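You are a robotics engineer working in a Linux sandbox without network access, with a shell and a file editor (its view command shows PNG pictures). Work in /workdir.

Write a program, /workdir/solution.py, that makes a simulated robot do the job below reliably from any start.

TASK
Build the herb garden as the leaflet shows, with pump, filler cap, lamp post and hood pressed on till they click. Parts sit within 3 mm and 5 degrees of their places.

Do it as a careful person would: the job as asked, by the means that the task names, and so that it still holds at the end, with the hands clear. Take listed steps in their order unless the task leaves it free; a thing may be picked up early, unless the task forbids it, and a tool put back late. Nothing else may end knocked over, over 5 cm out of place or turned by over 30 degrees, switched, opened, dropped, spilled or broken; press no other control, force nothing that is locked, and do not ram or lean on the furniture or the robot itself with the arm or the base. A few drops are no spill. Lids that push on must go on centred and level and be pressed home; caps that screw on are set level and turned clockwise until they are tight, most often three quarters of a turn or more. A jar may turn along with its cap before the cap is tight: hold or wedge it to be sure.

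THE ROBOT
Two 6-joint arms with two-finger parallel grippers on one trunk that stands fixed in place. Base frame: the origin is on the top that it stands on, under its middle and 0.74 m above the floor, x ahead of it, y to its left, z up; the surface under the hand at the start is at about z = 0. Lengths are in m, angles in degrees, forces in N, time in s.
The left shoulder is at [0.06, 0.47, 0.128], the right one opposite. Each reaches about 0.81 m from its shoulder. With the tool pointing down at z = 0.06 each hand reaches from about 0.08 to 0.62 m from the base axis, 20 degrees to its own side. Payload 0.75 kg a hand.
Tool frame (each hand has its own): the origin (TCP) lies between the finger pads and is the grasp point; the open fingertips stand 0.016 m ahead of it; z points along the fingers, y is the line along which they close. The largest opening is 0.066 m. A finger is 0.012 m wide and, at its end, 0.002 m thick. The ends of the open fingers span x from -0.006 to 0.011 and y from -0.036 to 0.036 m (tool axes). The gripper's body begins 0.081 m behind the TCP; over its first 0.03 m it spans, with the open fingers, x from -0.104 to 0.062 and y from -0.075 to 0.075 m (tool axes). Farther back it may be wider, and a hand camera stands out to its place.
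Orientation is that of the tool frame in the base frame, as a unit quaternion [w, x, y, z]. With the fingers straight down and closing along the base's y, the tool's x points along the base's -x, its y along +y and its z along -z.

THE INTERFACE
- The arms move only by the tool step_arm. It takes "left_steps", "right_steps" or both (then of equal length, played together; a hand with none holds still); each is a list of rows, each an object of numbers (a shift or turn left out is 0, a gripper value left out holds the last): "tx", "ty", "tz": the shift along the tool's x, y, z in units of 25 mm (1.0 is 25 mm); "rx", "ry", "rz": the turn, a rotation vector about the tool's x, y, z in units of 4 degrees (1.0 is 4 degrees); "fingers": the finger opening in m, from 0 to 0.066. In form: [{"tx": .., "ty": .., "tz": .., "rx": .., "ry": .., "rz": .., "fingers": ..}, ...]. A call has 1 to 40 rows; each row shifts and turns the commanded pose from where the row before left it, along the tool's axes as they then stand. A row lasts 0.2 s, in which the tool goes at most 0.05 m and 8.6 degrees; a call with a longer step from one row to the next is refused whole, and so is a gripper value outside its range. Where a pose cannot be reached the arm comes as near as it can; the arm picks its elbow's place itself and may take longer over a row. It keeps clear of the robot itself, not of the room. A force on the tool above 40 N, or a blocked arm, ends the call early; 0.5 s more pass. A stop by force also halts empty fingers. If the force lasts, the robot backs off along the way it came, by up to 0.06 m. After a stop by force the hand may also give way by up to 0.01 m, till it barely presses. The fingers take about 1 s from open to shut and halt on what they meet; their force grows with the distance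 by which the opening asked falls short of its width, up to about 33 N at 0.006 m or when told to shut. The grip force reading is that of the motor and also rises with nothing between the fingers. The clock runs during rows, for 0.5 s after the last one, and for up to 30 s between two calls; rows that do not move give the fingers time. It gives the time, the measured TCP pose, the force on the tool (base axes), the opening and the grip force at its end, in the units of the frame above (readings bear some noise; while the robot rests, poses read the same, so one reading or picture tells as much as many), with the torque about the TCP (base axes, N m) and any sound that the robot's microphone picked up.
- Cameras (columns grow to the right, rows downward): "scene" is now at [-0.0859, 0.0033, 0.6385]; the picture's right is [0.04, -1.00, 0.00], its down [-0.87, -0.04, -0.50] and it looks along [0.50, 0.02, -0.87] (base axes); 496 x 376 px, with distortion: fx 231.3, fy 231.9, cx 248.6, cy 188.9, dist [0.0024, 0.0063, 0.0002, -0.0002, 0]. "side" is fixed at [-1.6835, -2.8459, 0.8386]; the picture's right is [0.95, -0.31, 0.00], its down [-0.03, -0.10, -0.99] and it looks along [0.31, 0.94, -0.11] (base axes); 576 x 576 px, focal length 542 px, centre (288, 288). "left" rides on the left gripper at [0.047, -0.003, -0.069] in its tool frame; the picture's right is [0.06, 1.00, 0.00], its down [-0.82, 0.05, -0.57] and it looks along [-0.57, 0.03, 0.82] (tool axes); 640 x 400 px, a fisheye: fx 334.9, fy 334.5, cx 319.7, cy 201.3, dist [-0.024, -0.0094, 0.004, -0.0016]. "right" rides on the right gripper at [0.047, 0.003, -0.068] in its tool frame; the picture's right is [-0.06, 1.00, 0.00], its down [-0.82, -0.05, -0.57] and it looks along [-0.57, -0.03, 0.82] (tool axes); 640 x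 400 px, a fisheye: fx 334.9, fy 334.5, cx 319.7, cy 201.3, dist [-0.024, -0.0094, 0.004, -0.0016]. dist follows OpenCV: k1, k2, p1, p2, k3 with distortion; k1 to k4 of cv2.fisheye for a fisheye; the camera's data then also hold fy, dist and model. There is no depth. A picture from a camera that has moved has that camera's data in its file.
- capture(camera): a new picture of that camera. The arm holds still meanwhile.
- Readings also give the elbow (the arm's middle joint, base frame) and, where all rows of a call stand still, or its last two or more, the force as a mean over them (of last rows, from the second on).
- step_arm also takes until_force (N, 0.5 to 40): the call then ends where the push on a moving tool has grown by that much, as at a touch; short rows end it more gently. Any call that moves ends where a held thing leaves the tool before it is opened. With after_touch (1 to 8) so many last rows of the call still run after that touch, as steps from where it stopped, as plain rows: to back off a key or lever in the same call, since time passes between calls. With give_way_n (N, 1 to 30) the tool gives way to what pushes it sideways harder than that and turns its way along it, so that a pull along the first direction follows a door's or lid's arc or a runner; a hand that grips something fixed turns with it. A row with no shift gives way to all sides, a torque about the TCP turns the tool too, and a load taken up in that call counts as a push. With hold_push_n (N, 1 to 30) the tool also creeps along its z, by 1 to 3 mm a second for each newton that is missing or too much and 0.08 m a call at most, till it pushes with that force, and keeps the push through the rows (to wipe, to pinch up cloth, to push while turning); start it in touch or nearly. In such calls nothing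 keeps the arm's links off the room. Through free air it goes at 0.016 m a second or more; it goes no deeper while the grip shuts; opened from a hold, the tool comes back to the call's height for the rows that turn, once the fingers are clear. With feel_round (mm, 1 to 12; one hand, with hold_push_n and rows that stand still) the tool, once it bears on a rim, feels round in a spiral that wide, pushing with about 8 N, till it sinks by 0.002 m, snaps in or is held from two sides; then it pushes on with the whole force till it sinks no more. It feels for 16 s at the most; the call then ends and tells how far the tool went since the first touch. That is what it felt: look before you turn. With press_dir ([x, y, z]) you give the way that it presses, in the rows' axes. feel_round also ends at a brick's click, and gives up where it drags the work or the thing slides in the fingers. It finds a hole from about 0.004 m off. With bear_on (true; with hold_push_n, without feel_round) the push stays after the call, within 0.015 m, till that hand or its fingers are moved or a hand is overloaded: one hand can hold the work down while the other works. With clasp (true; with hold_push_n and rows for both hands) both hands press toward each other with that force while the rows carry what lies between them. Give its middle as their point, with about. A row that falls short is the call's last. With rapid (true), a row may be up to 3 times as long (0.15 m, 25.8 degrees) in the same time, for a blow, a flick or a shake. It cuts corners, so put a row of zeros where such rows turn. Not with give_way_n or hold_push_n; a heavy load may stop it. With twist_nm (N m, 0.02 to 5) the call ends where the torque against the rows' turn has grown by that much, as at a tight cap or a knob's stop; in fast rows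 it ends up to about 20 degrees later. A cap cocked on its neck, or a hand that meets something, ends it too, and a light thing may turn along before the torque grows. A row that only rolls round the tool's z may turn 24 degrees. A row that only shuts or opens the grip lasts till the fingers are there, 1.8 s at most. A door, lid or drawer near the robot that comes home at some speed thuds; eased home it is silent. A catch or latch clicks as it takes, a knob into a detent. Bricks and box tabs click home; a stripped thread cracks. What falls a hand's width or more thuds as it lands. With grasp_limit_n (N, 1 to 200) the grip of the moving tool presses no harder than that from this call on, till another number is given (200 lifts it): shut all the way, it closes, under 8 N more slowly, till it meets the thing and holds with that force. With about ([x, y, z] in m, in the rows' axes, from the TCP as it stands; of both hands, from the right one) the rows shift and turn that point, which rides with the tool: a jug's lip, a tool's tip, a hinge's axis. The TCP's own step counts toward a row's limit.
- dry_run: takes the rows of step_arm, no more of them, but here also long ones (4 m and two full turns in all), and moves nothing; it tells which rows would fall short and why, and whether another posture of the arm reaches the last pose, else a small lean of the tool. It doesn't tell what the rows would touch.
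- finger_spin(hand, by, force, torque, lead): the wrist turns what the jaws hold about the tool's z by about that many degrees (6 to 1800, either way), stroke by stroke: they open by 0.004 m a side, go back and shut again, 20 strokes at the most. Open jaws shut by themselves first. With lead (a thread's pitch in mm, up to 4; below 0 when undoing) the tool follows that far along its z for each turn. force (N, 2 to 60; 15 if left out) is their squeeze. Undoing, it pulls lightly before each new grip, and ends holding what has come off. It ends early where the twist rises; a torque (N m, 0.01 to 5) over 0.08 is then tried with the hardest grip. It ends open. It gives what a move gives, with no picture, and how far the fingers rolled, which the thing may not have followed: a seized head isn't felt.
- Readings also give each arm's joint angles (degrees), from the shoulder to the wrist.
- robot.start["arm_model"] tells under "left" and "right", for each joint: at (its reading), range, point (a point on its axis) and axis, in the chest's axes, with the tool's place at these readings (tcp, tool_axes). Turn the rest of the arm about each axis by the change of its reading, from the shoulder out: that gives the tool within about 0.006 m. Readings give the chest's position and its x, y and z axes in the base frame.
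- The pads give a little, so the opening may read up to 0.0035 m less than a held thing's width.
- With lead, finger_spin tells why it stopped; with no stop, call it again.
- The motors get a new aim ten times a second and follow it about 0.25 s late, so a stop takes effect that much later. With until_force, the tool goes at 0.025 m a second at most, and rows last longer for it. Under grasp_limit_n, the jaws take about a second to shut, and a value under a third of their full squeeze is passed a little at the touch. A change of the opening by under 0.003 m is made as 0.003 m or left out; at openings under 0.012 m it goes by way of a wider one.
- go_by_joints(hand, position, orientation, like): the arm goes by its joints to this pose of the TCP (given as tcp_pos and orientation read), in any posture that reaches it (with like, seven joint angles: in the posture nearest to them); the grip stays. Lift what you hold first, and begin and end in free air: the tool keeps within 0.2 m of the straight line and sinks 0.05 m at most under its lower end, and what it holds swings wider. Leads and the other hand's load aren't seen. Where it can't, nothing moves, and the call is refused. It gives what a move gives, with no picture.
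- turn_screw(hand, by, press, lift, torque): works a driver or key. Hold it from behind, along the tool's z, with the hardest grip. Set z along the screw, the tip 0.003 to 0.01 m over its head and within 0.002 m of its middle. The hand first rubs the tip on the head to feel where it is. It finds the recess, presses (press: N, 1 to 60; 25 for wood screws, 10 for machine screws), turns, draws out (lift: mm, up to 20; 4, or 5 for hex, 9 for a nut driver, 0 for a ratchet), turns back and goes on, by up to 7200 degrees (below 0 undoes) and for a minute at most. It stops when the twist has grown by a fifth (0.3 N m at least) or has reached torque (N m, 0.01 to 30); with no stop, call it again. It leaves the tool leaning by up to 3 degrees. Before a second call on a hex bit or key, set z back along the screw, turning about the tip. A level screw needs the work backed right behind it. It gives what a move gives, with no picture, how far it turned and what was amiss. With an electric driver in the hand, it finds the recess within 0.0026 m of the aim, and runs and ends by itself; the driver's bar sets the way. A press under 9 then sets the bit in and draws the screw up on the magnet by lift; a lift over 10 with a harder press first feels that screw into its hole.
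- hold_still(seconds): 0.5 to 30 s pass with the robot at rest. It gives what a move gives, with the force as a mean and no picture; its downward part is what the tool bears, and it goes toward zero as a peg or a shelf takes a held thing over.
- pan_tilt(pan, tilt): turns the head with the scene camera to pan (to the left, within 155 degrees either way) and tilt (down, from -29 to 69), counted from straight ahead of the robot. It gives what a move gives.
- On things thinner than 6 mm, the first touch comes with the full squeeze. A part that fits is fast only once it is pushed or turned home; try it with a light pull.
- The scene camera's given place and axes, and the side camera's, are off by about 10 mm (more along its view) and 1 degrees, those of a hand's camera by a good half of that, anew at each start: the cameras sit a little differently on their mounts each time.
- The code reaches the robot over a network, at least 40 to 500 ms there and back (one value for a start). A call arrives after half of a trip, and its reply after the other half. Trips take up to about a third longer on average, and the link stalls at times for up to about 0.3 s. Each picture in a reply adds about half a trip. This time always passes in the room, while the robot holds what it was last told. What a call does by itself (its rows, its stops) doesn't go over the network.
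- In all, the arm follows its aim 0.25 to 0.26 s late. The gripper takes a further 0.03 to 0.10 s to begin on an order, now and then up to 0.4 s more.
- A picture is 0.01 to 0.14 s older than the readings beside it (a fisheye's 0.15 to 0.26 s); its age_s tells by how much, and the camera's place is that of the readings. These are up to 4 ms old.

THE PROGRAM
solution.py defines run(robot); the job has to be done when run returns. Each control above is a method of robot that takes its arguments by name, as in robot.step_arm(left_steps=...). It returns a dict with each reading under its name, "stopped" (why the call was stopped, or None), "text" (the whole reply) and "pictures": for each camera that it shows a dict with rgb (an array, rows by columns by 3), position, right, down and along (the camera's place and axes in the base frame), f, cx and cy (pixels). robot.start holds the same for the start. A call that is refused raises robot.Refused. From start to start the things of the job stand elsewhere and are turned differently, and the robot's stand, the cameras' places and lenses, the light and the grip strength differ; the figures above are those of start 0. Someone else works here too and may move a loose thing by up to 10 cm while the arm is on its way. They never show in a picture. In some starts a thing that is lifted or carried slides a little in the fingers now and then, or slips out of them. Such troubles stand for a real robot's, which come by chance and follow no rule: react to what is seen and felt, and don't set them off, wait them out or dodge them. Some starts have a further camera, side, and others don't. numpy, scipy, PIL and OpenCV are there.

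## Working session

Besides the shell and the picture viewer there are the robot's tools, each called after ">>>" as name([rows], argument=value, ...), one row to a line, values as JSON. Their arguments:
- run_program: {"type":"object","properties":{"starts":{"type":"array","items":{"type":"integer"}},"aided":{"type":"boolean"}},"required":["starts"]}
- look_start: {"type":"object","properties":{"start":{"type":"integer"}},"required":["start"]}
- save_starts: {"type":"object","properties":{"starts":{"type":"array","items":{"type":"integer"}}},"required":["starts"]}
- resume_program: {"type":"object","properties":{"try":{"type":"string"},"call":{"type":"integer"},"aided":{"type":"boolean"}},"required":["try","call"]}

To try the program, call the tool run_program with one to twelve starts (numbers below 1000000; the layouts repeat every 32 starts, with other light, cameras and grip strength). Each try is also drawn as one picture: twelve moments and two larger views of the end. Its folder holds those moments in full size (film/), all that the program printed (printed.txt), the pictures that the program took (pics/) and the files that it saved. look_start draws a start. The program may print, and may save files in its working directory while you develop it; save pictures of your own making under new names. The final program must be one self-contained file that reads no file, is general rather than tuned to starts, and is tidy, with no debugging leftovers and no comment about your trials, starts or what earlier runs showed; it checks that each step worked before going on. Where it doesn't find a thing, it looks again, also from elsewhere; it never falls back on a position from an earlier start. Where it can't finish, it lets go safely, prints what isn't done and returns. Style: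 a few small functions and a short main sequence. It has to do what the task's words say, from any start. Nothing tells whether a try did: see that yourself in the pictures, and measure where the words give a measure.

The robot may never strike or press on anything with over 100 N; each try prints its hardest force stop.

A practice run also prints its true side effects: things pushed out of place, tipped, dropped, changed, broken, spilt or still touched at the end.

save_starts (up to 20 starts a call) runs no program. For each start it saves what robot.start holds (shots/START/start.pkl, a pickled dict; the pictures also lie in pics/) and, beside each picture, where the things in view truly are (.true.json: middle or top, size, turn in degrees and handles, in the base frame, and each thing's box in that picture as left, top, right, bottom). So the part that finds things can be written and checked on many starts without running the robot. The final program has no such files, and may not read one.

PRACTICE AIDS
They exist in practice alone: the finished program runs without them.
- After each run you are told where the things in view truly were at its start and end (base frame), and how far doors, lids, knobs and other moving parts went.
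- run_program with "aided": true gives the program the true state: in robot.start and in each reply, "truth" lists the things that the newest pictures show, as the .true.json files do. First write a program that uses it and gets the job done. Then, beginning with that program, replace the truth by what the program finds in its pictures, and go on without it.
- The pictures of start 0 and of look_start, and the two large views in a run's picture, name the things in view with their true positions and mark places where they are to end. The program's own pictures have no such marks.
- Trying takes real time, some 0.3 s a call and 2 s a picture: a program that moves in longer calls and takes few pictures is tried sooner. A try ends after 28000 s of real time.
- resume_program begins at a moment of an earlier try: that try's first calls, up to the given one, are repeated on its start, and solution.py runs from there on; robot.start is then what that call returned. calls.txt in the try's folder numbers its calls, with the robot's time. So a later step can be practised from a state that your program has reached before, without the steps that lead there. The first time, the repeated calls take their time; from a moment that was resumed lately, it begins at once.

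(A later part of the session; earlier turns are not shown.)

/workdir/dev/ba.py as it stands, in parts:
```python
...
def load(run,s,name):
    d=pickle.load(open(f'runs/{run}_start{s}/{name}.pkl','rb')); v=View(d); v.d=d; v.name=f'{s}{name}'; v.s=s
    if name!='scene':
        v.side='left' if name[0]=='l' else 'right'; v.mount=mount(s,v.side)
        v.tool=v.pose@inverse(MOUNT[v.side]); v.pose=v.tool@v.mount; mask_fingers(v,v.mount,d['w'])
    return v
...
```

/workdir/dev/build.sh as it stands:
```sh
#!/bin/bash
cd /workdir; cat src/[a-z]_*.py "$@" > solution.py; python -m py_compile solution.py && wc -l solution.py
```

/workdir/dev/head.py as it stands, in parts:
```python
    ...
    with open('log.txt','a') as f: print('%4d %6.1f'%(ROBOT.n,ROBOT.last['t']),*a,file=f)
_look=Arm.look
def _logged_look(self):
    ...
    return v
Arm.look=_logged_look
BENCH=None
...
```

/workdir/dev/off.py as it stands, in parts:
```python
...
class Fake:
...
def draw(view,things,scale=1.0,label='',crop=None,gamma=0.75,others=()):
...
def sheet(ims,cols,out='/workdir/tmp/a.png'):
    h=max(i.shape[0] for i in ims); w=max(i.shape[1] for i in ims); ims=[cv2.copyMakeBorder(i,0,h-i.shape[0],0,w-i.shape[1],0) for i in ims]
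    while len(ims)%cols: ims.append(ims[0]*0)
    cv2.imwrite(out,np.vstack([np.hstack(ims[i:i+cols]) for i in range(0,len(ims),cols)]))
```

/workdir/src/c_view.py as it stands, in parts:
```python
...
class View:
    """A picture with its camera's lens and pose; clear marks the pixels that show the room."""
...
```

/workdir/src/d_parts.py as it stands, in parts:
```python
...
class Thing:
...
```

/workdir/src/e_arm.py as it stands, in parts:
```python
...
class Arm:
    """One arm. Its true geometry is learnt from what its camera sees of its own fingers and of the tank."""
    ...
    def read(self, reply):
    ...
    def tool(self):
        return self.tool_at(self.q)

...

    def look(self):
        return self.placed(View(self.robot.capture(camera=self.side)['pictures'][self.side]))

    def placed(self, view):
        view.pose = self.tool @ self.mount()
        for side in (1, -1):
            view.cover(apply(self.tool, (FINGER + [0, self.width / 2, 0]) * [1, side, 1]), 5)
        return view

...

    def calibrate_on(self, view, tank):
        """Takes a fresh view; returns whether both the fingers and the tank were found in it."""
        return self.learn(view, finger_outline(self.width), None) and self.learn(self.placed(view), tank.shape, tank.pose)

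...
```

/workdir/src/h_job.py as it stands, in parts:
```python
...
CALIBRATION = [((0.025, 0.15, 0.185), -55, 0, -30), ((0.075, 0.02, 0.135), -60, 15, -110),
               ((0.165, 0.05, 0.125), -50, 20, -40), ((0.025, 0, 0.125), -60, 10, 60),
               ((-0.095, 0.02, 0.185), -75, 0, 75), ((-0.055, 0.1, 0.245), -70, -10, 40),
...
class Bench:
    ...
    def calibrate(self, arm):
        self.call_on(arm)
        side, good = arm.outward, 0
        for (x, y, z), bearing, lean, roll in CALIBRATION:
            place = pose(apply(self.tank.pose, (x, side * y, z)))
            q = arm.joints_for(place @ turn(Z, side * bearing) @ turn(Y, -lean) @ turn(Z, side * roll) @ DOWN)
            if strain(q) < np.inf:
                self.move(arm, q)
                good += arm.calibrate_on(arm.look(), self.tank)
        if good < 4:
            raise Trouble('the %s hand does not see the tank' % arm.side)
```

>>> run_program(starts=[21,4], aided=true)

```text
start 21: the program ran to its end; ended at 27 s after 15 calls; force stops 0; side effects: none; picture: runs/007_start21/film.png
truly, at the start (base frame, m): level float middle [0.411, 0.299, 0.06], turned -90.0 degrees; pot deck middle [0.44, -0.001, 0.033], turned -90.0 degrees; net pot middle [0.287, 0.456, 0.019], turned 2.0 degrees; seed plug middle [0.473, 0.315, 0.045], turned 9.0 degrees; seedling dome middle [0.223, -0.211, 0.036], turned -90.0 degrees; net pot middle [0.217, 0.321, 0.042], turned -104.0 degrees; seed plug middle [0.47, 0.255, 0.045], turned 174.0 degrees; seedling dome middle [0.305, -0.211, 0.036], turned -90.0 degrees; net pot middle [0.305, 0.234, 0.042], turned -2.0 degrees; seed plug middle [0.476, 0.425, 0.045], turned 16.0 degrees; seedling dome middle [0.387, -0.211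, 0.036], turned -90.0 degrees; net pot middle [0.39, 0.234, 0.042], turned 145.0 degrees; seed plug middle [0.473, 0.197, 0.045], turned -175.0 degrees; seedling dome middle [0.484, -0.221, 0.036], turned 6.0 degrees; water pump middle [0.392, 0.48, 0.023], turned -8.0 degrees; filler cap middle [0.359, 0.371, 0.023], turned -143.0 degrees
truly, at the end (base frame, m): level float middle [0.411, 0.299, 0.06], turned -90.0 degrees; pot deck middle [0.44, -0.001, 0.033], turned -90.0 degrees; net pot middle [0.287, 0.456, 0.019], turned 2.0 degrees; seed plug middle [0.473, 0.315, 0.045], turned 9.0 degrees; seedling dome middle [0.223, -0.211, 0.036], turned -90.0 degrees; net pot middle [0.217, 0.321, 0.042], turned -104.0 degrees; seed plug middle [0.47, 0.255, 0.045], turned 174.0 degrees; seedling dome middle [0.305, -0.211, 0.036], turned -90.0 degrees; net pot middle [0.305, 0.234, 0.042], turned -2.0 degrees; seed plug middle [0.476, 0.425, 0.045], turned 16.0 degrees; seedling dome middle [0.387, -0.211, 0.036], turned -90.0 degrees; net pot middle [0.39, 0.234, 0.042], turned 145.0 degrees; seed plug middle [0.473, 0.197, 0.045], turned -175.0 degrees; seedling dome middle [0.484, -0.221, 0.036], turned 6.0 degrees; water pump middle [0.392, 0.48, 0.023], turned -8.0 degrees; filler cap middle [0.359, 0.371, 0.023], turned -143.0 degrees

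start 4: the program ran to its end; ended at 32 s after 15 calls; force stops 0; side effects: none; picture: runs/007_start4/film.png
truly, at the start (base frame, m): level float middle [0.411, 0.299, 0.06], turned -90.0 degrees; pot deck middle [0.44, -0.001, 0.033], turned -90.0 degrees; net pot middle [0.197, 0.199, 0.042], turned 111.0 degrees; seed plug middle [0.22, 0.409, 0.045], turned 48.0 degrees; seedling dome middle [0.223, -0.211, 0.036], turned -90.0 degrees; net pot middle [0.236, 0.299, 0.042], turned -90.0 degrees; seed plug middle [0.393, 0.244, 0.045], turned -70.0 degrees; seedling dome middle [0.305, -0.211, 0.036], turned -90.0 degrees; net pot middle [0.321, 0.219, 0.042], turned -90.0 degrees; seed plug middle [0.379, 0.418, 0.045], turned 8.0 degrees; seedling dome middle [0.387, -0.211, 0.036], turned -90.0 degrees; net pot middle [0.321, 0.299, 0.042], turned -90.0 degrees; seed plug middle [0.496, 0.415, 0.045], turned -163.0 degrees; seedling dome middle [0.469, -0.211, 0.036], turned -90.0 degrees; water pump middle [0.445, 0.248, 0.031], turned -60.0 degrees; filler cap middle [0.461, 0.325, 0.023], turned -61.0 degrees
truly, at the end (base frame, m): level float middle [0.411, 0.299, 0.06], turned -90.0 degrees; pot deck middle [0.44, -0.001, 0.033], turned -90.0 degrees; net pot middle [0.197, 0.199, 0.042], turned 111.0 degrees; seed plug middle [0.22, 0.409, 0.045], turned 48.0 degrees; seedling dome middle [0.223, -0.211, 0.036], turned -90.0 degrees; net pot middle [0.236, 0.299, 0.042], turned -90.0 degrees; seed plug middle [0.393, 0.244, 0.045], turned -70.0 degrees; seedling dome middle [0.305, -0.211, 0.036], turned -90.0 degrees; net pot middle [0.321, 0.219, 0.042], turned -90.0 degrees; seed plug middle [0.379, 0.418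, 0.045], turned 8.0 degrees; seedling dome middle [0.387, -0.211, 0.036], turned -90.0 degrees; net pot middle [0.321, 0.299, 0.042], turned -90.0 degrees; seed plug middle [0.496, 0.415, 0.045], turned -163.0 degrees; seedling dome middle [0.469, -0.211, 0.036], turned -90.0 degrees; water pump middle [0.445, 0.248, 0.031], turned -60.0 degrees; filler cap middle [0.461, 0.325, 0.023], turned -61.0 degrees
```

```bash
cd /workdir; cat runs/007_start21/log.txt | cut -c1-400; cat runs/007_start4/log.txt | tail -3| cut -c1-300
```

```text
  15   26.8 Traceback (most recent call last):
  File "solution.py", line 1024, in run
    b.calibrate(arm); log('calibrated',arm.errors*np.array([1]*6+([1000]*3+[57]*3)*2),len(arm.sightings))
    ~~~~~~~~~~~^^^^^
  File "solution.py", line 914, in calibrate
    raise Trouble('the %s hand does not see the tank' % arm.side)
<run_path>.Trouble: the right hand does not see the tank

  15   26.8 cpu 2.238217045
<run_path>.Trouble: the right hand does not see the tank

  15   31.2 cpu 1.994573834
```

```bash
cd /workdir; cat >> dev/off.py <<'E'
from PIL import Image
def picture(run,n,cam):
    d=json.load(open(f'{run}/pics/{n:03d}_{cam}.json')); d['rgb']=np.array(Image.open(f'{run}/pics/{n:03d}_{cam}.png').convert('RGB')); return d
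def looks(run):
    """all hand views of a run, placed with the arm errors known then"""
    run=glob.glob(f'/workdir/runs/{run}*')[0]; s=int(run.split('start')[1]); out={}
    with open(run+'/views.pkl','rb') as f:
        while True:
            try: d=pickle.load(f)
            except EOFError: break
            d['run']=run; d['start']=s; out[d['n']]=d
    return out
def view_of(d,errors=None):
    a=Arm(Fake(d['start']),d['side']); a.q=d['q']; a.errors=d['errors'] if errors is None else errors; a.width=d['width']
    v=a.placed(View(picture(d['run'],d['n'],d['side']))); v.arm=a; v.things=[Thing(k,T) for k,T in d['things']]; v.d=d; return v
E
cat runs/007_start4/calls.txt | cut -c1-150; ls runs/007_start4/pics; cat runs/007_start4/pics/003_right.json; python - <<'E'
exec(open('/workdir/dev/off.py').read())
L=looks('007_start4'); ims=[]
for n,d in L.items():
    v=view_of(d); print(n,d['q'],d['errors'][:6]); ims.append(draw(v,v.things[:1],0.7,str(n)))
sheet(ims,3)
E
```

```text
1 3.2 s step_arm
2 7.2 s step_arm
3 7.6 s capture
4 12.1 s step_arm
5 12.4 s capture
6 16.6 s step_arm
7 16.8 s capture
8 21.3 s step_arm
9 21.6 s capture
10 24.1 s step_arm
11 24.4 s capture
12 27.2 s step_arm
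13 27.7 s capture
14 31.2 s step_arm
15 31.4 s capture
000_left.json
000_left.png
000_right.json
000_right.png
000_scene.json
000_scene.png
000_side.json
000_side.png
004_right.json
004_right.png
006_right.json
006_right.png
009_right.json
009_right.png
012_right.json
012_right.png
014_right.json
014_right.png
017_right.json
017_right.png
019_right.json
019_right.pngcat: runs/007_start4/pics/003_right.json: No such file or directory
Traceback (most recent call last):
  File "<stdin>", line 4, in <module>
  File "<string>", line 35, in view_of
  File "<string>", line 23, in picture
FileNotFoundError: [Errno 2] No such file or directory: '/workdir/runs/007_start4/pics/003_right.json'
```

```bash
cd /workdir; python - <<'E'
import re
s=open('dev/off.py').read()
s=s.replace("""d['run']=run; d['start']=s; out[d['n']]=d
    return out""","""d['run']=run; d['start']=s; out[d['n']]=d
    for side in ('left','right'):
        files=[int(f.split('/')[-1].split('_')[0]) for f in glob.glob(f'{run}/pics/*_{side}.png')]; files=sorted(k for k in files if k); mine=[d for d in out.values() if d['side']==side]
        for d,k in zip(mine[::-1],files[::-1]): d['pic']=k
    return out""").replace("picture(d['run'],d['n'],d['side'])","picture(d['run'],d['pic'],d['side'])")
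open('dev/off.py','w').write(s)
E
cat runs/007_start4/pics/004_right.json; python - <<'E'
exec(open('/workdir/dev/off.py').read())
L=looks('007_start4'); ims=[]
for n,d in L.items():
    v=view_of(d); print(n,d['q'],d['errors'][:6]); ims.append(draw(v,[t for t in v.things if t.kind=='tank'],0.7,str(n)))
sheet(ims,3)
E
```

```text
{"position": [0.2725, -0.1976, 0.2669], "right": [-0.9891, 0.1471, 0.0013], "down": [0.1215, 0.8116, 0.5715], "along": [0.083, 0.5653, -0.8207], "f": 334.9, "cx": 319.7, "cy": 201.3, "fy": 334.5, "dist": [-0.024, -0.0094, 0.004, -0.0016], "model": "fisheye", "age_s": 0.163}3 [ 55.6    6.11  87.89  -0.12  86.39 -29.34] [0. 0. 0. 0. 0. 0.]
5 [  58.58   23.39   73.81    0.64   68.05 -111.58] [0. 0. 0. 0. 0. 0.]
7 [ 49.18  26.65  71.09   0.01  61.94 -40.82] [0. 0. 0. 0. 0. 0.]
9 [65.11 26.17 70.15 -0.81 73.74 65.19] [0. 0. 0. 0. 0. 0.]
11 [77.3  20.48 67.    0.16 92.58 77.47] [0. 0. 0. 0. 0. 0.]
13 [ 69.27  15.11  64.19  -0.32 110.79  39.29] [0. 0. 0. 0. 0. 0.]
15 [ 44.61 -18.22 115.28   0.09  67.96 -30.35] [0. 0. 0. 0. 0. 0.]
```

View /workdir/tmp/a.png

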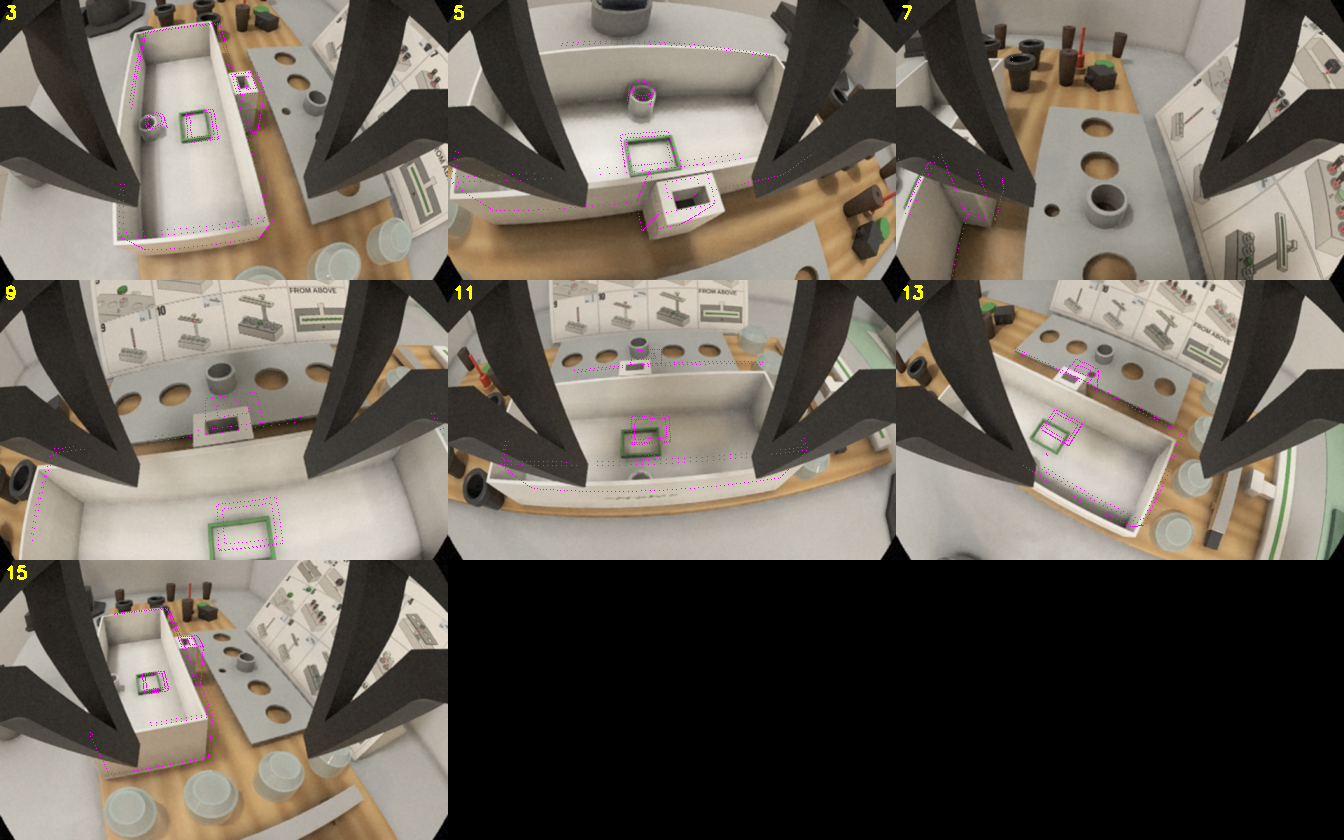

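```bash
cd /workdir; python - <<'E'
s=open('src/e_arm.py').read()
s=s.replace("""    def look(self):
        return self.placed(View(self.robot.capture(camera=self.side)['pictures'][self.side]))
""","""    def capture(self):
        return View(self.robot.capture(camera=self.side)['pictures'][self.side])

    def look(self):
        return self.placed(self.capture())
""")
s=s.replace('''    def calibrate_on(self, view, tank):
        """Takes a fresh view; returns whether both the fingers and the tank were found in it."""
''','''    def calibrate_on(self, tank):
        """Takes a picture; returns whether both the fingers and the tank were found in it."""
        view = self.capture()
''')
open('src/e_arm.py','w').write(s)
s=open('src/h_job.py').read()
s=s.replace("arm.calibrate_on(arm.look(), self.tank)","arm.calibrate_on(self.tank)").replace("((0.165, 0.05, 0.125), -50, 20, -40)","((0.15, 0.04, 0.135), -50, 20, -85)")
open('src/h_job.py','w').write(s)
s=open('dev/head.py').read()
s=s.replace("_look=Arm.look","_look=Arm.capture").replace("Arm.look=_logged_look","Arm.capture=_logged_look")
open('dev/head.py','w').write(s)
E
dev/build.sh dev/head.py dev/aid.py dev/x1.py
```

```text
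1039 solution.py
```

>>> run_program(starts=[21], aided=true)

```text
start 21: the program ran to its end; ended at 362 s after 208 calls; force stops 4, the hardest at 53 N; side effects: none; picture: runs/008_start21/film.png
truly, at the start (base frame, m): level float middle [0.411, 0.299, 0.06], turned -90.0 degrees; pot deck middle [0.44, -0.001, 0.033], turned -90.0 degrees; net pot middle [0.287, 0.456, 0.019], turned 2.0 degrees; seed plug middle [0.473, 0.315, 0.045], turned 9.0 degrees; seedling dome middle [0.223, -0.211, 0.036], turned -90.0 degrees; net pot middle [0.217, 0.321, 0.042], turned -104.0 degrees; seed plug middle [0.47, 0.255, 0.045], turned 174.0 degrees; seedling dome middle [0.305, -0.211, 0.036], turned -90.0 degrees; net pot middle [0.305, 0.234, 0.042], turned -2.0 degrees; seed plug middle [0.476, 0.425, 0.045], turned 16.0 degrees; seedling dome middle [0.387, -0.211, 0.036], turned -90.0 degrees; net pot middle [0.39, 0.234, 0.042], turned 145.0 degrees; seed plug middle [0.473, 0.197, 0.045], turned -175.0 degrees; seedling dome middle [0.484, -0.221, 0.036], turned 6.0 degrees; water pump middle [0.392, 0.48, 0.023], turned -8.0 degrees; filler cap middle [0.359, 0.371, 0.023], turned -143.0 degrees
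truly, at the end (base frame, m): level float middle [0.211, -0.003, 0.066], turned -6.0 degrees; pot deck middle [0.254, -0.003, 0.1], turned -90.0 degrees; net pot middle [0.287, 0.456, 0.019], turned 2.0 degrees; seed plug middle [0.254, 0.121, 0.051], turned 34.0 degrees; seedling dome middle [0.255, 0.118, 0.115], turned 178.0 degrees; net pot middle [0.217, 0.321, 0.042], turned -104.0 degrees; seed plug middle [0.47, 0.255, 0.045], turned 174.0 degrees; seedling dome middle [0.305, -0.211, 0.036], turned -90.0 degrees; net pot middle [0.305, 0.234, 0.042], turned -2.0 degrees; seed plug middle [0.476, 0.425, 0.045], turned 16.0 degrees; seedling dome middle [0.387, -0.211, 0.036], turned -90.0 degrees; net pot middle [0.39, 0.234, 0.042], turned 145.0 degrees; seed plug middle [0.473, 0.197, 0.045], turned -175.0 degrees; seedling dome middle [0.484, -0.221, 0.036], turned 6.0 degrees; water pump middle [0.269, -0.003, 0.045], turned -91.0 degrees; filler cap middle [0.267, 0.003, 0.114], turned 90.0 degrees
```

```bash
cd /workdir; cut -c1-330 runs/008_start21/log.txt
```

```text
  15   28.4 calibrated [-0.25 -0.46  2.17 -0.61  0.33 -2.07  5.66  2.92 11.27 -0.5   0.19 -0.    3.02  1.15  8.84 -0.23 -0.52  0.04] 14
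  30   57.4 calibrated [ 0.91 -0.41  1.32 -0.14 -1.37  1.9  -5.47 -2.96  9.59  0.29  0.63  0.02 -0.66 -6.79  0.05 -0.48  0.23 -0.09] 14
  30   57.4 CHECKPOINT cal
  30   57.4 ===== pump [('left', np.float64(0.88), array([ -3.5 ,   0.  ,  33.6 , 180.01,  -0.  ,   0.  ]))] cpu 0.1
  31   60.8 hover [ 0.89 -0.83 -1.01]
  32   60.8   look: 0.03 147 [ 0.19  0.69 -0.39]
  34   63.4 near [0.81 0.87 0.97]
  39   67.8    >> step_arm {} stopped in row 4 (left hand): the force on the tool passed its limit at 53 N (the readings are from after the stop); the commanded pose is now the measured one
  39   67.8 at [ 1.38  0.56 19.38]
  41   69.8    >> step_arm {} stopped in row 1 (left hand): the force on the tool passed its limit at 41 N (the readings are from after the stop); the commanded pose is now the measured one
  43   71.8    >> step_arm {} stopped in row 1 (left hand): the force on the tool passed its limit at 41 N (the readings are from after the stop); the commanded pose is now the measured one
  44   73.2 settled [ 7.08  0.39 19.86] 11
  45   75.8 gripped w 10.3 F 33.3 [11.46  0.52 19.31]
  46   77.5 lifted [-0.59  0.89 -8.66] w 10.1
  48   83.5   in hand: 0.69 108 [ 2.35 -2.17  0.43 -3.64  0.36  1.05]
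  48   83.5    truth prior pump rel tank [22.3  1.  62. ] foot 38.0 yaw -89.0 tilt 4 belief-truth [-2.84  0.22 -1.79]
  48   83.5    truth fit pump rel tank [22.3  1.  62. ] foot 38.0 yaw -89.0 tilt 4 belief-truth [-0.34 -0.47 -1.43]
  49   85.2 above [-0.64 -1.7  -0.4 ]
  51   86.7 above [-0.24 -0.3  -0.48] [ 2.3 -5.3  0.2]
  52   87.9 down to 1.5 [-0.24 -0.41  5.32] [-1.3 -0.3  8.3] None
  53   92.5    >> step_arm {'hold_push_n': 20, 'feel_round': 3, 'press_dir': [-0.012932749566425669, -0.006131089614186415, 0.9998975716186108]} heard: snap | stopped in row 5 (left hand): it sank and bears again, or is held from two sides; the commanded pose is now the measured one
  53   92.5 felt [-1.29  0.4   0.38] [-0.1 -1.   3.7] stopped in row 5 (left hand): it sank and bears again, or is held from two sides; the commanded pose is now the measured one
  54   92.5   in hand: 0.55 108 [ 1.74  0.33 -0.3   0.28 -2.47  0.28]
  54   92.5    truth prior pump rel tank [15.3  0.  29. ] foot 5.999999999999998 yaw -90.0 tilt 0 belief-truth [-0.59  0.15 -1.61]
  54   92.5    truth fit pump rel tank [15.3  0.  29. ] foot 5.999999999999998 yaw -90.0 tilt 0 belief-truth [ 0.16  0.37 -1.94]
  55   94.2 opened [-1.68 -0.71  1.14]
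  57   97.3 left [-1.79  0.57 55.39]
  58   97.3    truth END pump rel tank [15.3  0.  29. ] foot 5.999999999999998 yaw -90.0 tilt 0 belief-truth [ 0.7 -0.  -2. ]
  58   97.3 CHECKPOINT pump
  58   97.3 ===== float [('left', np.float64(0.9), array([  1.26,   0.  ,  91.02,   0.  , 170.01,   0.  ]))] cpu 0.8
  60  103.3 hover [ 0.51 -0.68  1.18]
  61  103.3   look: 0.33 108 [ 1.72 -0.14 -0.26]
  63  106.5 near [-0.11  0.22  1.09]
  64  107.9 at [-0.68  0.39 -0.34]
  64  107.9 settled [-0.68  0.39 -0.34] 2
  65  109.2 gripped w 4.8 F 33.1 [-0.73  0.11 -0.93]
  66  111.2 lifted [ 0.42  0.63 -0.34] w 4.6
  68  117.6   in hand: 0.71 66 [-1.5   0.43  1.68  0.32  1.15  0.08]
  68  117.6    truth prior float rel tank [-46.7   1.  103. ] foot 57.99999999999999 yaw 1.0 tilt 0 belief-truth [ 4.01 -1.34 -0.91]
  68  117.6    truth fit float rel tank [-46.7   1.  103. ] foot 57.99999999999999 yaw 1.0 tilt 0 belief-truth [ 3.38 -1.16  0.75]
  69  119.2 above [-0.32 -0.68  1.44]
  70  120.0 above [ 0.5  -0.16 -1.46] [ 2.  -5.2  0.3]
  71  121.2 down to 21.0 [ 2.11  0.5  20.36] [0.6 1.4 0.9] None
  72  122.3 down to 15.0 [ 1.92  0.53 14.63] [ 2.4 -1.3  2.5] None
  73  123.5 down to 9.0 [1.92 0.09 9.84] [0.9 0.3 1. ] None
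  74  124.7 down to 3.0 [1.99 0.02 3.71] [ 1.7 -1.   2.1] None
  75  125.8 down to -3.0 [ 2.12 -1.67  2.98] [ 0.6  0.4 15.9] None
  76  142.6 felt [5.93 0.31 2.06] [-0.1  0.5  6.2] None
  77  142.6   in hand: 0.34 68 [0.12 0.54 0.2  0.76 0.69 0.02]
  77  142.6    truth prior float rel tank [-41.7   0.   50. ] foot 5.999999999999998 yaw -6.0 tilt 2 belief-truth [4.64 0.2  0.06]
  77  142.6    truth fit float rel tank [-41.7   0.   50. ] foot 5.999999999999998 yaw -6.0 tilt 2 belief-truth [5.29 0.17 0.25]
  78  144.2 opened [5.49 0.11 1.81]
  80  147.4 left [ 3.86  4.29 45.3 ]
  81  147.4    truth END float rel tank [-42.7   0.   50. ] foot 5.999999999999998 yaw -6.0 tilt 0 belief-truth [-0.3 -0.  -2. ]
  81  147.4 CHECKPOINT float
  81  147.4 ===== deck [('left', np.float64(0.91), array([  0.1 ,  -0.06,  36.08,  42.82, 159.79,  -5.64])), ('right', np.float64(0.88), array([  0.1 ,   0.06,  36.08, -42.82, 159.79,   5.64]))] cpu 0.5
  83  157.4 hover [-3.68 -0.79 -5.26]
  84  157.4   look: 0.90 176 [-0.29  0.97 -2.39]
  86  160.5 near [ 0.36 -0.04 -1.03]
  87  161.8 at [-0.33  0.67 -0.15]
  87  161.8 settled [-0.33  0.67 -0.15] 2
  88  163.2 gripped w 31.2 F 33.3 [-0.97  0.63 -0.78]
  89  165.2 lifted [ 0.15 -1.   -6.34] w 31.2
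  91  169.0   in hand: 0.65 111 [-1.19 -0.72 -0.32 -0.08  0.12 -0.34]
  91  169.0    truth prior deck rel tank [ -2.7  -1.  140. ] foot 122.00000000000001 yaw -90.0 tilt 0 belief-truth [ 1.91  1.63 -0.56]
  91  169.0    truth fit deck rel tank [ -2.7  -1.  140. ] foot 122.00000000000001 yaw -90.0 tilt 0 belief-truth [ 0.75  0.94 -0.88]
  92  170.7 above [ 0.33 -0.21  2.87]
  97  174.5 above [-0.58 -0.17 -0.99] [ 0.5  2.7 -0.9]
  98  175.7 down to 24.0 [-0.28 -2.21 22.36] [0.2 1.  0.2] None
  99  176.8 down to 18.0 [-0.3  -3.53 15.99] [-0.6 -0.5 -0.1] None
 100  178.0 down to 12.0 [-0.99 -2.61  9.68] [0.  0.6 0.1] None
 101  179.2 down to 6.0 [-0.79 -3.2   5.65] [-0.5  0.7  2.2] None
 102  180.3 down to 0.0 [-0.45 -2.03  3.36] [-0.1  2.   5.1] None
 103  181.5 down to -6.0 [-0.17 -0.97  0.22] [-1.9 -1.3 13.4] None
 104  198.3 felt [-2.58 -0.02 -0.67] [-2.9  7.1  1.3] None
 105  198.3   in hand: 0.67 111 [-0.26 -0.5   0.78 -0.85 -0.57 -1.96]
 105  198.3    truth prior deck rel tank [-2.7  1.  84. ] foot 67.0 yaw -90.0 tilt 0 belief-truth [ 0.12 -1.04 -1.67]
 105  198.3    truth fit deck rel tank [-2.7  1.  84. ] foot 67.0 yaw -90.0 tilt 0 belief-truth [-0.28 -1.31 -0.89]
 106  199.6 opened [ 4.64 -5.09 -0.65]
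 108  202.7 left [ 11.96 -14.37  51.83]
 109  202.7    truth END deck rel tank [-1.7 -3.  84. ] foot 67.0 yaw -90.0 tilt 0 belief-truth [ 1.7  3.  -1. ]
 109  202.7 CHECKPOINT deck
 109  202.7 ===== cap [('left', np.float64(2.02), array([ -1.75,   3.03,  21.1 , 155.9 , -90.01,   0.  ]))] cpu 0.9
 112  212.5 hover [-0.31  0.85  0.8 ]
 113  212.5   look: 0.37 113 [-4.87  1.53  1.55]
 115  215.1 near [0.43 0.13 0.58]
 116  216.5 at [0.48 1.21 0.14]
 117  217.3 settled [-0.17 -0.2   0.27] 3
 118  218.6 gripped w 37.2 F 32.7 [-0.32 -1.    1.09]
 119  220.6 lifted [-0.22 -0.67 -0.63] w 37.2
 121  226.7   in hand: 0.15 89 [ 0.35 -2.51 -0.31 -0.06  0.02  0.2 ]
 121  226.7    truth prior cap rel tank [  7.3   5.  140. ] foot 133.0 yaw 75.0 tilt 1 belief-truth [-7.15 -4.02 -2.77]
 121  226.7    truth fit cap rel tank [  7.3   5.  140. ] foot 133.0 yaw 75.0 tilt 1 belief-truth [-4.64 -4.32 -3.08]
 122  228.4 above [ 0.05 -0.05 -0.59]
 122  228.4 above [ 0.05 -0.05 -0.59] [ 0.3 -0.4  1. ]
 123  229.6 down to 9.0 [ 0.87 -0.02 10.67] [ 2.3 -4.9  0.6] None
 124  230.8 down to 3.0 [ 1.75 -0.41  6.87] [ 0.4 -0.5 12.8] None
 125  236.3    >> step_arm {'hold_push_n': 25, 'feel_round': 3, 'press_dir': [0.003014777007010694, -0.006804902863708144, 0.9999723018247123]} stopped in row 5 (left hand): it sank and bears again, or is held from two sides; the commanded pose is now the measured one
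 125  236.3 felt [ 1.85 -0.98  1.54] [-0.7  0.6  4.1] stopped in row 5 (left hand): it sank and bears again, or is held from two sides; the commanded pose is now the measured one
 126  236.3   in hand: 0.05 86 [ 0.31 -0.61 -0.68 -0.05 -0.05  0.06]
 126  236.3    truth prior cap rel tank [11.3  3.  98. ] foot 74.0 yaw 88.0 tilt 48 belief-truth [-9.48 -3.92 -0.96]
 126  236.3    truth fit cap rel tank [11.3  3.  98. ] foot 74.0 yaw 88.0 tilt 48 belief-truth [-8.8  -3.8  -1.63]
 127  237.6 opened [ 1.46 -0.29  1.98]
 129  240.7 left [ 1.66  0.36 56.94]
 130  240.7    truth END cap rel tank [11.3  4.  98. ] foot 73.0 yaw 90.0 tilt 51 belief-truth [-11.3  -4.   -2.5]
 130  240.7 CHECKPOINT cap
 130  240.7 ===== pot [('left', np.float64(4.05), array([   0.  ,   10.24,   55.64,  106.66, -106.66,   34.66]))] cpu 1.1
 133  254.2 hover [ 0.94 -0.1   2.44]
 134  254.2   look: 0.08 59 [ 2.06  0.29 -0.41]
 136  256.8 near [0.35 0.01 0.49]
 137  258.2 at [ 0.41 -0.64  2.5 ]
 142  262.0 settled [ 0.71 -0.93  2.1 ] 7
 143  263.3    >> step_arm {'grasp_limit_n': 15} stopped in row 1 (left hand): the force on the tool passed its limit at 45 N (the readings are from after the stop); the commanded pose is now the measured one
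 143  263.3 gripped w 56.2 F 1.5 [-3.27 -0.36  2.23]
 144  265.3 lifted [ 0.62 -1.59  4.64] w 58.6
 146  271.2   in hand: 0.00 48 [0. 0. 0. 0. 0. 0.]
 146  271.2    truth prior pot rel tank [ 49.3 235.   26. ] foot 0.0 yaw -2.0 tilt 0 belief-truth [ -51.22 -116.57  108.75]
 146  271.2    truth fit pot rel tank [ 49.3 235.   26. ] foot 0.0 yaw -2.0 tilt 0 belief-truth [ -51.22 -116.57  108.75]
 147  272.8 above [ 1.51 -1.09 -1.84]
 148  273.6 above [-0.29  0.47 -0.9 ] [ 2.3 -2.6 -0.3]
 149  274.8 down to 35.0 [ 0.45 -0.3  34.81] [0.1 0.7 0.9] None
 150  275.9 down to 29.0 [ 0.32 -0.48 29.45] [ 0.8 -0.6  1.3] None
 151  277.1 down to 23.0 [ 1.04 -0.67 23.33] [ 0.5 -0.4  1.6] None
 152  278.3 down to 17.0 [ 0.28 -0.33 17.47] [0.4 0.5 1.5] None
 153  279.4 down to 11.0 [ 0.71 -0.81 12.31] [-0.1 -0.6  1.2] None
 154  280.6 down to 5.0 [ 0.4  -0.62  5.72] [ 0.2 -0.7  0.6] None
 155  281.8 down to -1.0 [ 0.59 -0.31 -0.71] [-0.3 -0.5  1.5] None
 156  282.9 down to -7.0 [ 0.79 -0.6  -2.56] [ 1.2  2.4 10.1] None
 157  282.9   in hand: 0.12 48 [ 0.42  0.98 -0.42 -1.71  0.74  0.06]
 157  282.9    truth prior pot rel tank [ 49.3 235.   26. ] foot 0.0 yaw -2.0 tilt 0 belief-truth [ -48.43 -117.75   36.94]
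 157  282.9    truth fit pot rel tank [ 49.3 235.   26. ] foot 0.0 yaw -2.0 tilt 0 belief-truth [ -46.55 -117.52   36.52]
 158  284.4 opened [ 0.52 -0.77 -2.28]
 160  287.6 left [ 0.27 -1.25 58.76]
 161  287.6    truth END pot rel tank [ 49.3 235.   26. ] foot 0.0 yaw -2.0 tilt 0 belief-truth [ -49.3 -117.    39.5]
 161  287.6 CHECKPOINT pot
 161  287.6 ===== plug [('left', np.float64(3.28), array([  0.  ,  -3.5 ,  63.6 , 127.29, 127.29,   0.  ]))] cpu 1.2
 163  294.6 hover [0.2  1.52 0.51]
 164  294.6   look: 0.20 101 [ 1.75  1.26 -0.06]
 166  297.3 near [-0.85  0.4   0.78]
 167  298.6 at [-0.02 -0.11 -0.27]
 167  298.6 settled [-0.02 -0.11 -0.27] 2
 168  300.6 gripped w 28.6 F 4.9 [-0.71 -1.02 -2.6 ]
 169  302.6 lifted [-0.36 -0.34 -0.5 ] w 28.6
 171  306.0   in hand: 0.37 83 [ 0.04  1.19 -0.24 -2.38  1.83  0.49]
 171  306.0    truth prior plug rel tank [ -1.7 124.  147. ] foot 117.0 yaw 30.0 tilt 4 belief-truth [ 3.03 -4.74 -0.92]
 171  306.0    truth fit plug rel tank [ -1.7 124.  147. ] foot 117.0 yaw 30.0 tilt 4 belief-truth [ 2.66 -2.18 -1.19]
 172  307.7 above [ 0.21 -0.32  0.46]
 172  307.7 above [ 0.21 -0.32  0.46] [ 0.8 -0.2  2. ]
 173  308.8 down to 39.0 [ 0.06  0.07 39.38] [ 0.1 -0.5  0.7] None
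 174  310.0 down to 33.0 [-0.33 -0.11 31.81] [ 1.  -0.5  1.9] None
 175  311.2 down to 27.0 [ 0.04 -0.19 27.02] [ 0.5 -1.2  1.1] None
 176  312.3 down to 21.0 [ 1.07  0.5  20.68] [ 0.9 -0.1  1.8] None
 177  313.5 down to 15.0 [ 0.81 -0.31 14.96] [ 0.2 -0.4  2.1] None
 178  314.6 down to 9.0 [0.42 0.17 9.5 ] [-0.3 -0.6  1.4] None
 179  315.8 down to 3.0 [0.29 0.21 3.51] [ 0.8 -0.8  2. ] None
 180  317.0 down to -3.0 [ 0.3   0.15 -2.93] [0.6 0.1 1.1] None
 181  317.0   in hand: 0.05 77 [-1.02 -2.13  0.51 -1.53 -1.48  0.03]
 181  317.0    truth prior plug rel tank [ -1.7 121.   73. ] foot 43.0 yaw 30.0 tilt 4 belief-truth [ 2.07 -2.91 -0.94]
 181  317.0    truth fit plug rel tank [ -1.7 121.   73. ] foot 43.0 yaw 30.0 tilt 4 belief-truth [ 1.21 -4.97 -0.44]
 182  318.4 opened [ 0.23 -0.46 -3.63]
 184  321.5 left [-0.37 -0.63 55.99]
 185  321.5    truth END plug rel tank [ -1.7 122.   35. ] foot 5.999999999999998 yaw 34.0 tilt 0 belief-truth [ 1.7 -4.  40. ]
 185  321.5 CHECKPOINT plug
 185  321.5 ===== dome [('right', np.float64(1.76), array([   5.88,    5.88,   29.09,   60.21, -145.37,   12.8 ]))] cpu 1.1
 188  331.0 hover [ 0.62 -0.31  0.35]
 189  331.0   look: 0.27 120 [-0.26 -0.43  0.69]
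 190  332.5 near [-0.18  0.31 -0.38]
 191  333.8 at [ 0.76  0.17 -0.34]
 191  333.8 settled [ 0.76  0.17 -0.34] 2
 192  335.6 gripped w 52.3 F 8.1 [ 0.08  0.31 -0.54]
 193  337.6 lifted [ 0.15 -1.17 -1.04] w 52.3
 196  348.8   in hand: 0.92 99 [ 0.21  0.12  0.7   1.27 -1.4  -0.21]
 196  348.8    truth prior dome rel tank [ -3.7 115.  149. ] foot 129.0 yaw 178.0 tilt 1 belief-truth [ 2.09  2.9  -1.77]
 196  348.8    truth fit dome rel tank [ -3.7 115.  149. ] foot 129.0 yaw 178.0 tilt 1 belief-truth [ 2.37  3.23 -1.08]
 197  350.5 above [-0.51  0.82 -1.13]
 198  351.3 above [ 0.5  -0.28 -0.18] [1.3 7.5 1.1]
 199  352.4 down to 18.0 [-0.08  0.07 17.35] [-1.1 -1.5  1.6] None
 200  353.6 down to 12.0 [-0.32  0.77 14.02] [0.1 0.9 0.5] None
 201  354.8 down to 6.0 [-0.75  0.31  6.89] [0.7 1.7 0.9] None
 202  355.9 down to 0.0 [-0.74  0.79  2.24] [0.5 1.4 2. ] None
 203  357.1 down to -6.0 [-0.03  1.88 -0.51] [0.  1.3 6.6] None
 204  357.1   in hand: 0.93 99 [ 0.37  0.54  0.32  1.55 -0.64 -0.84]
 204  357.1    truth prior dome rel tank [ -0.7 119.   99. ] foot 79.0 yaw 178.0 tilt 0 belief-truth [ 0.67  0.83 -1.52]
 204  357.1    truth fit dome rel tank [ -0.7 119.   99. ] foot 79.0 yaw 178.0 tilt 0 belief-truth [ 0.53  0.82 -1.22]
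 205  358.3 opened [-0.91  0.13 -6.65]
 207  361.6 left [-1.26 -0.24 49.11]
 208  361.6    truth END dome rel tank [ -0.7 119.   99. ] foot 79.0 yaw 178.0 tilt 0 belief-truth [ 0.7 -1.  -1. ]
 208  361.6 CHECKPOINT dome
 208  361.6 cpu 16.187730228
```

View /workdir/runs/008_start21/film.png

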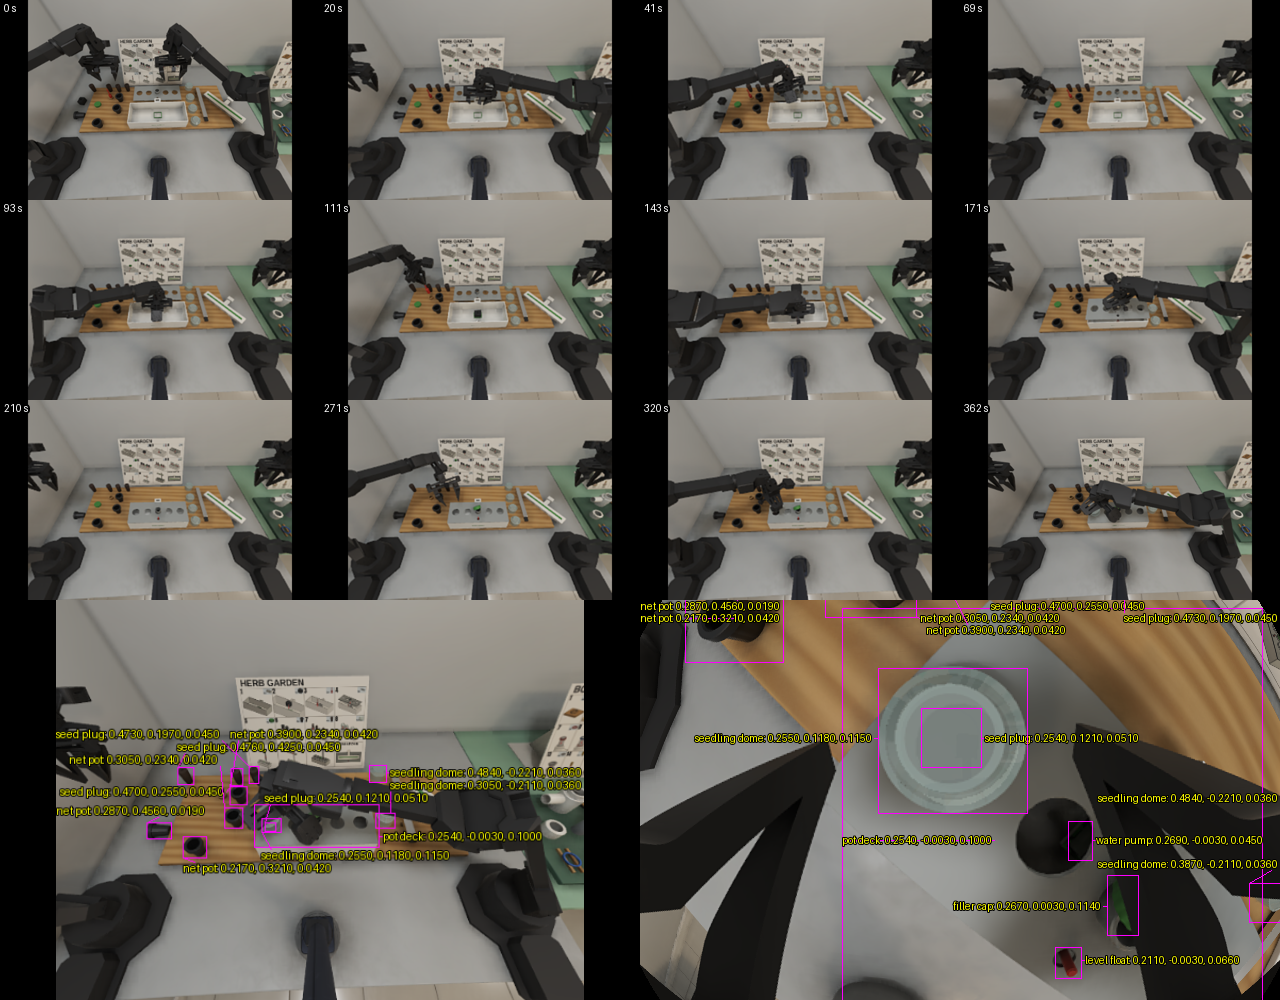

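```bash
cd /workdir; cat > dev/show.py <<'E'
# usage: show.py run cols scale n1 n2 ...   (overlay of beliefs)
exec(open('/workdir/dev/off.py').read())
L=looks(sys.argv[1]); ims=[]
for n in sys.argv[4:]:
    d=L[int(n)]; v=view_of(d); ts=[t for t in v.things if t.kind not in('leaflet',)]
    if d['load']: ts.append(Thing(d['load'],v.arm.tool@d['held']))
    ims.append(draw(v,ts,float(sys.argv[3]),n,others=[t for t in ts if t.kind!='board']))
sheet(ims,int(sys.argv[2]))
E
python dev/show.py 008 2 1.2 32 61 113 134 164 121
```

```text
(no output)
```

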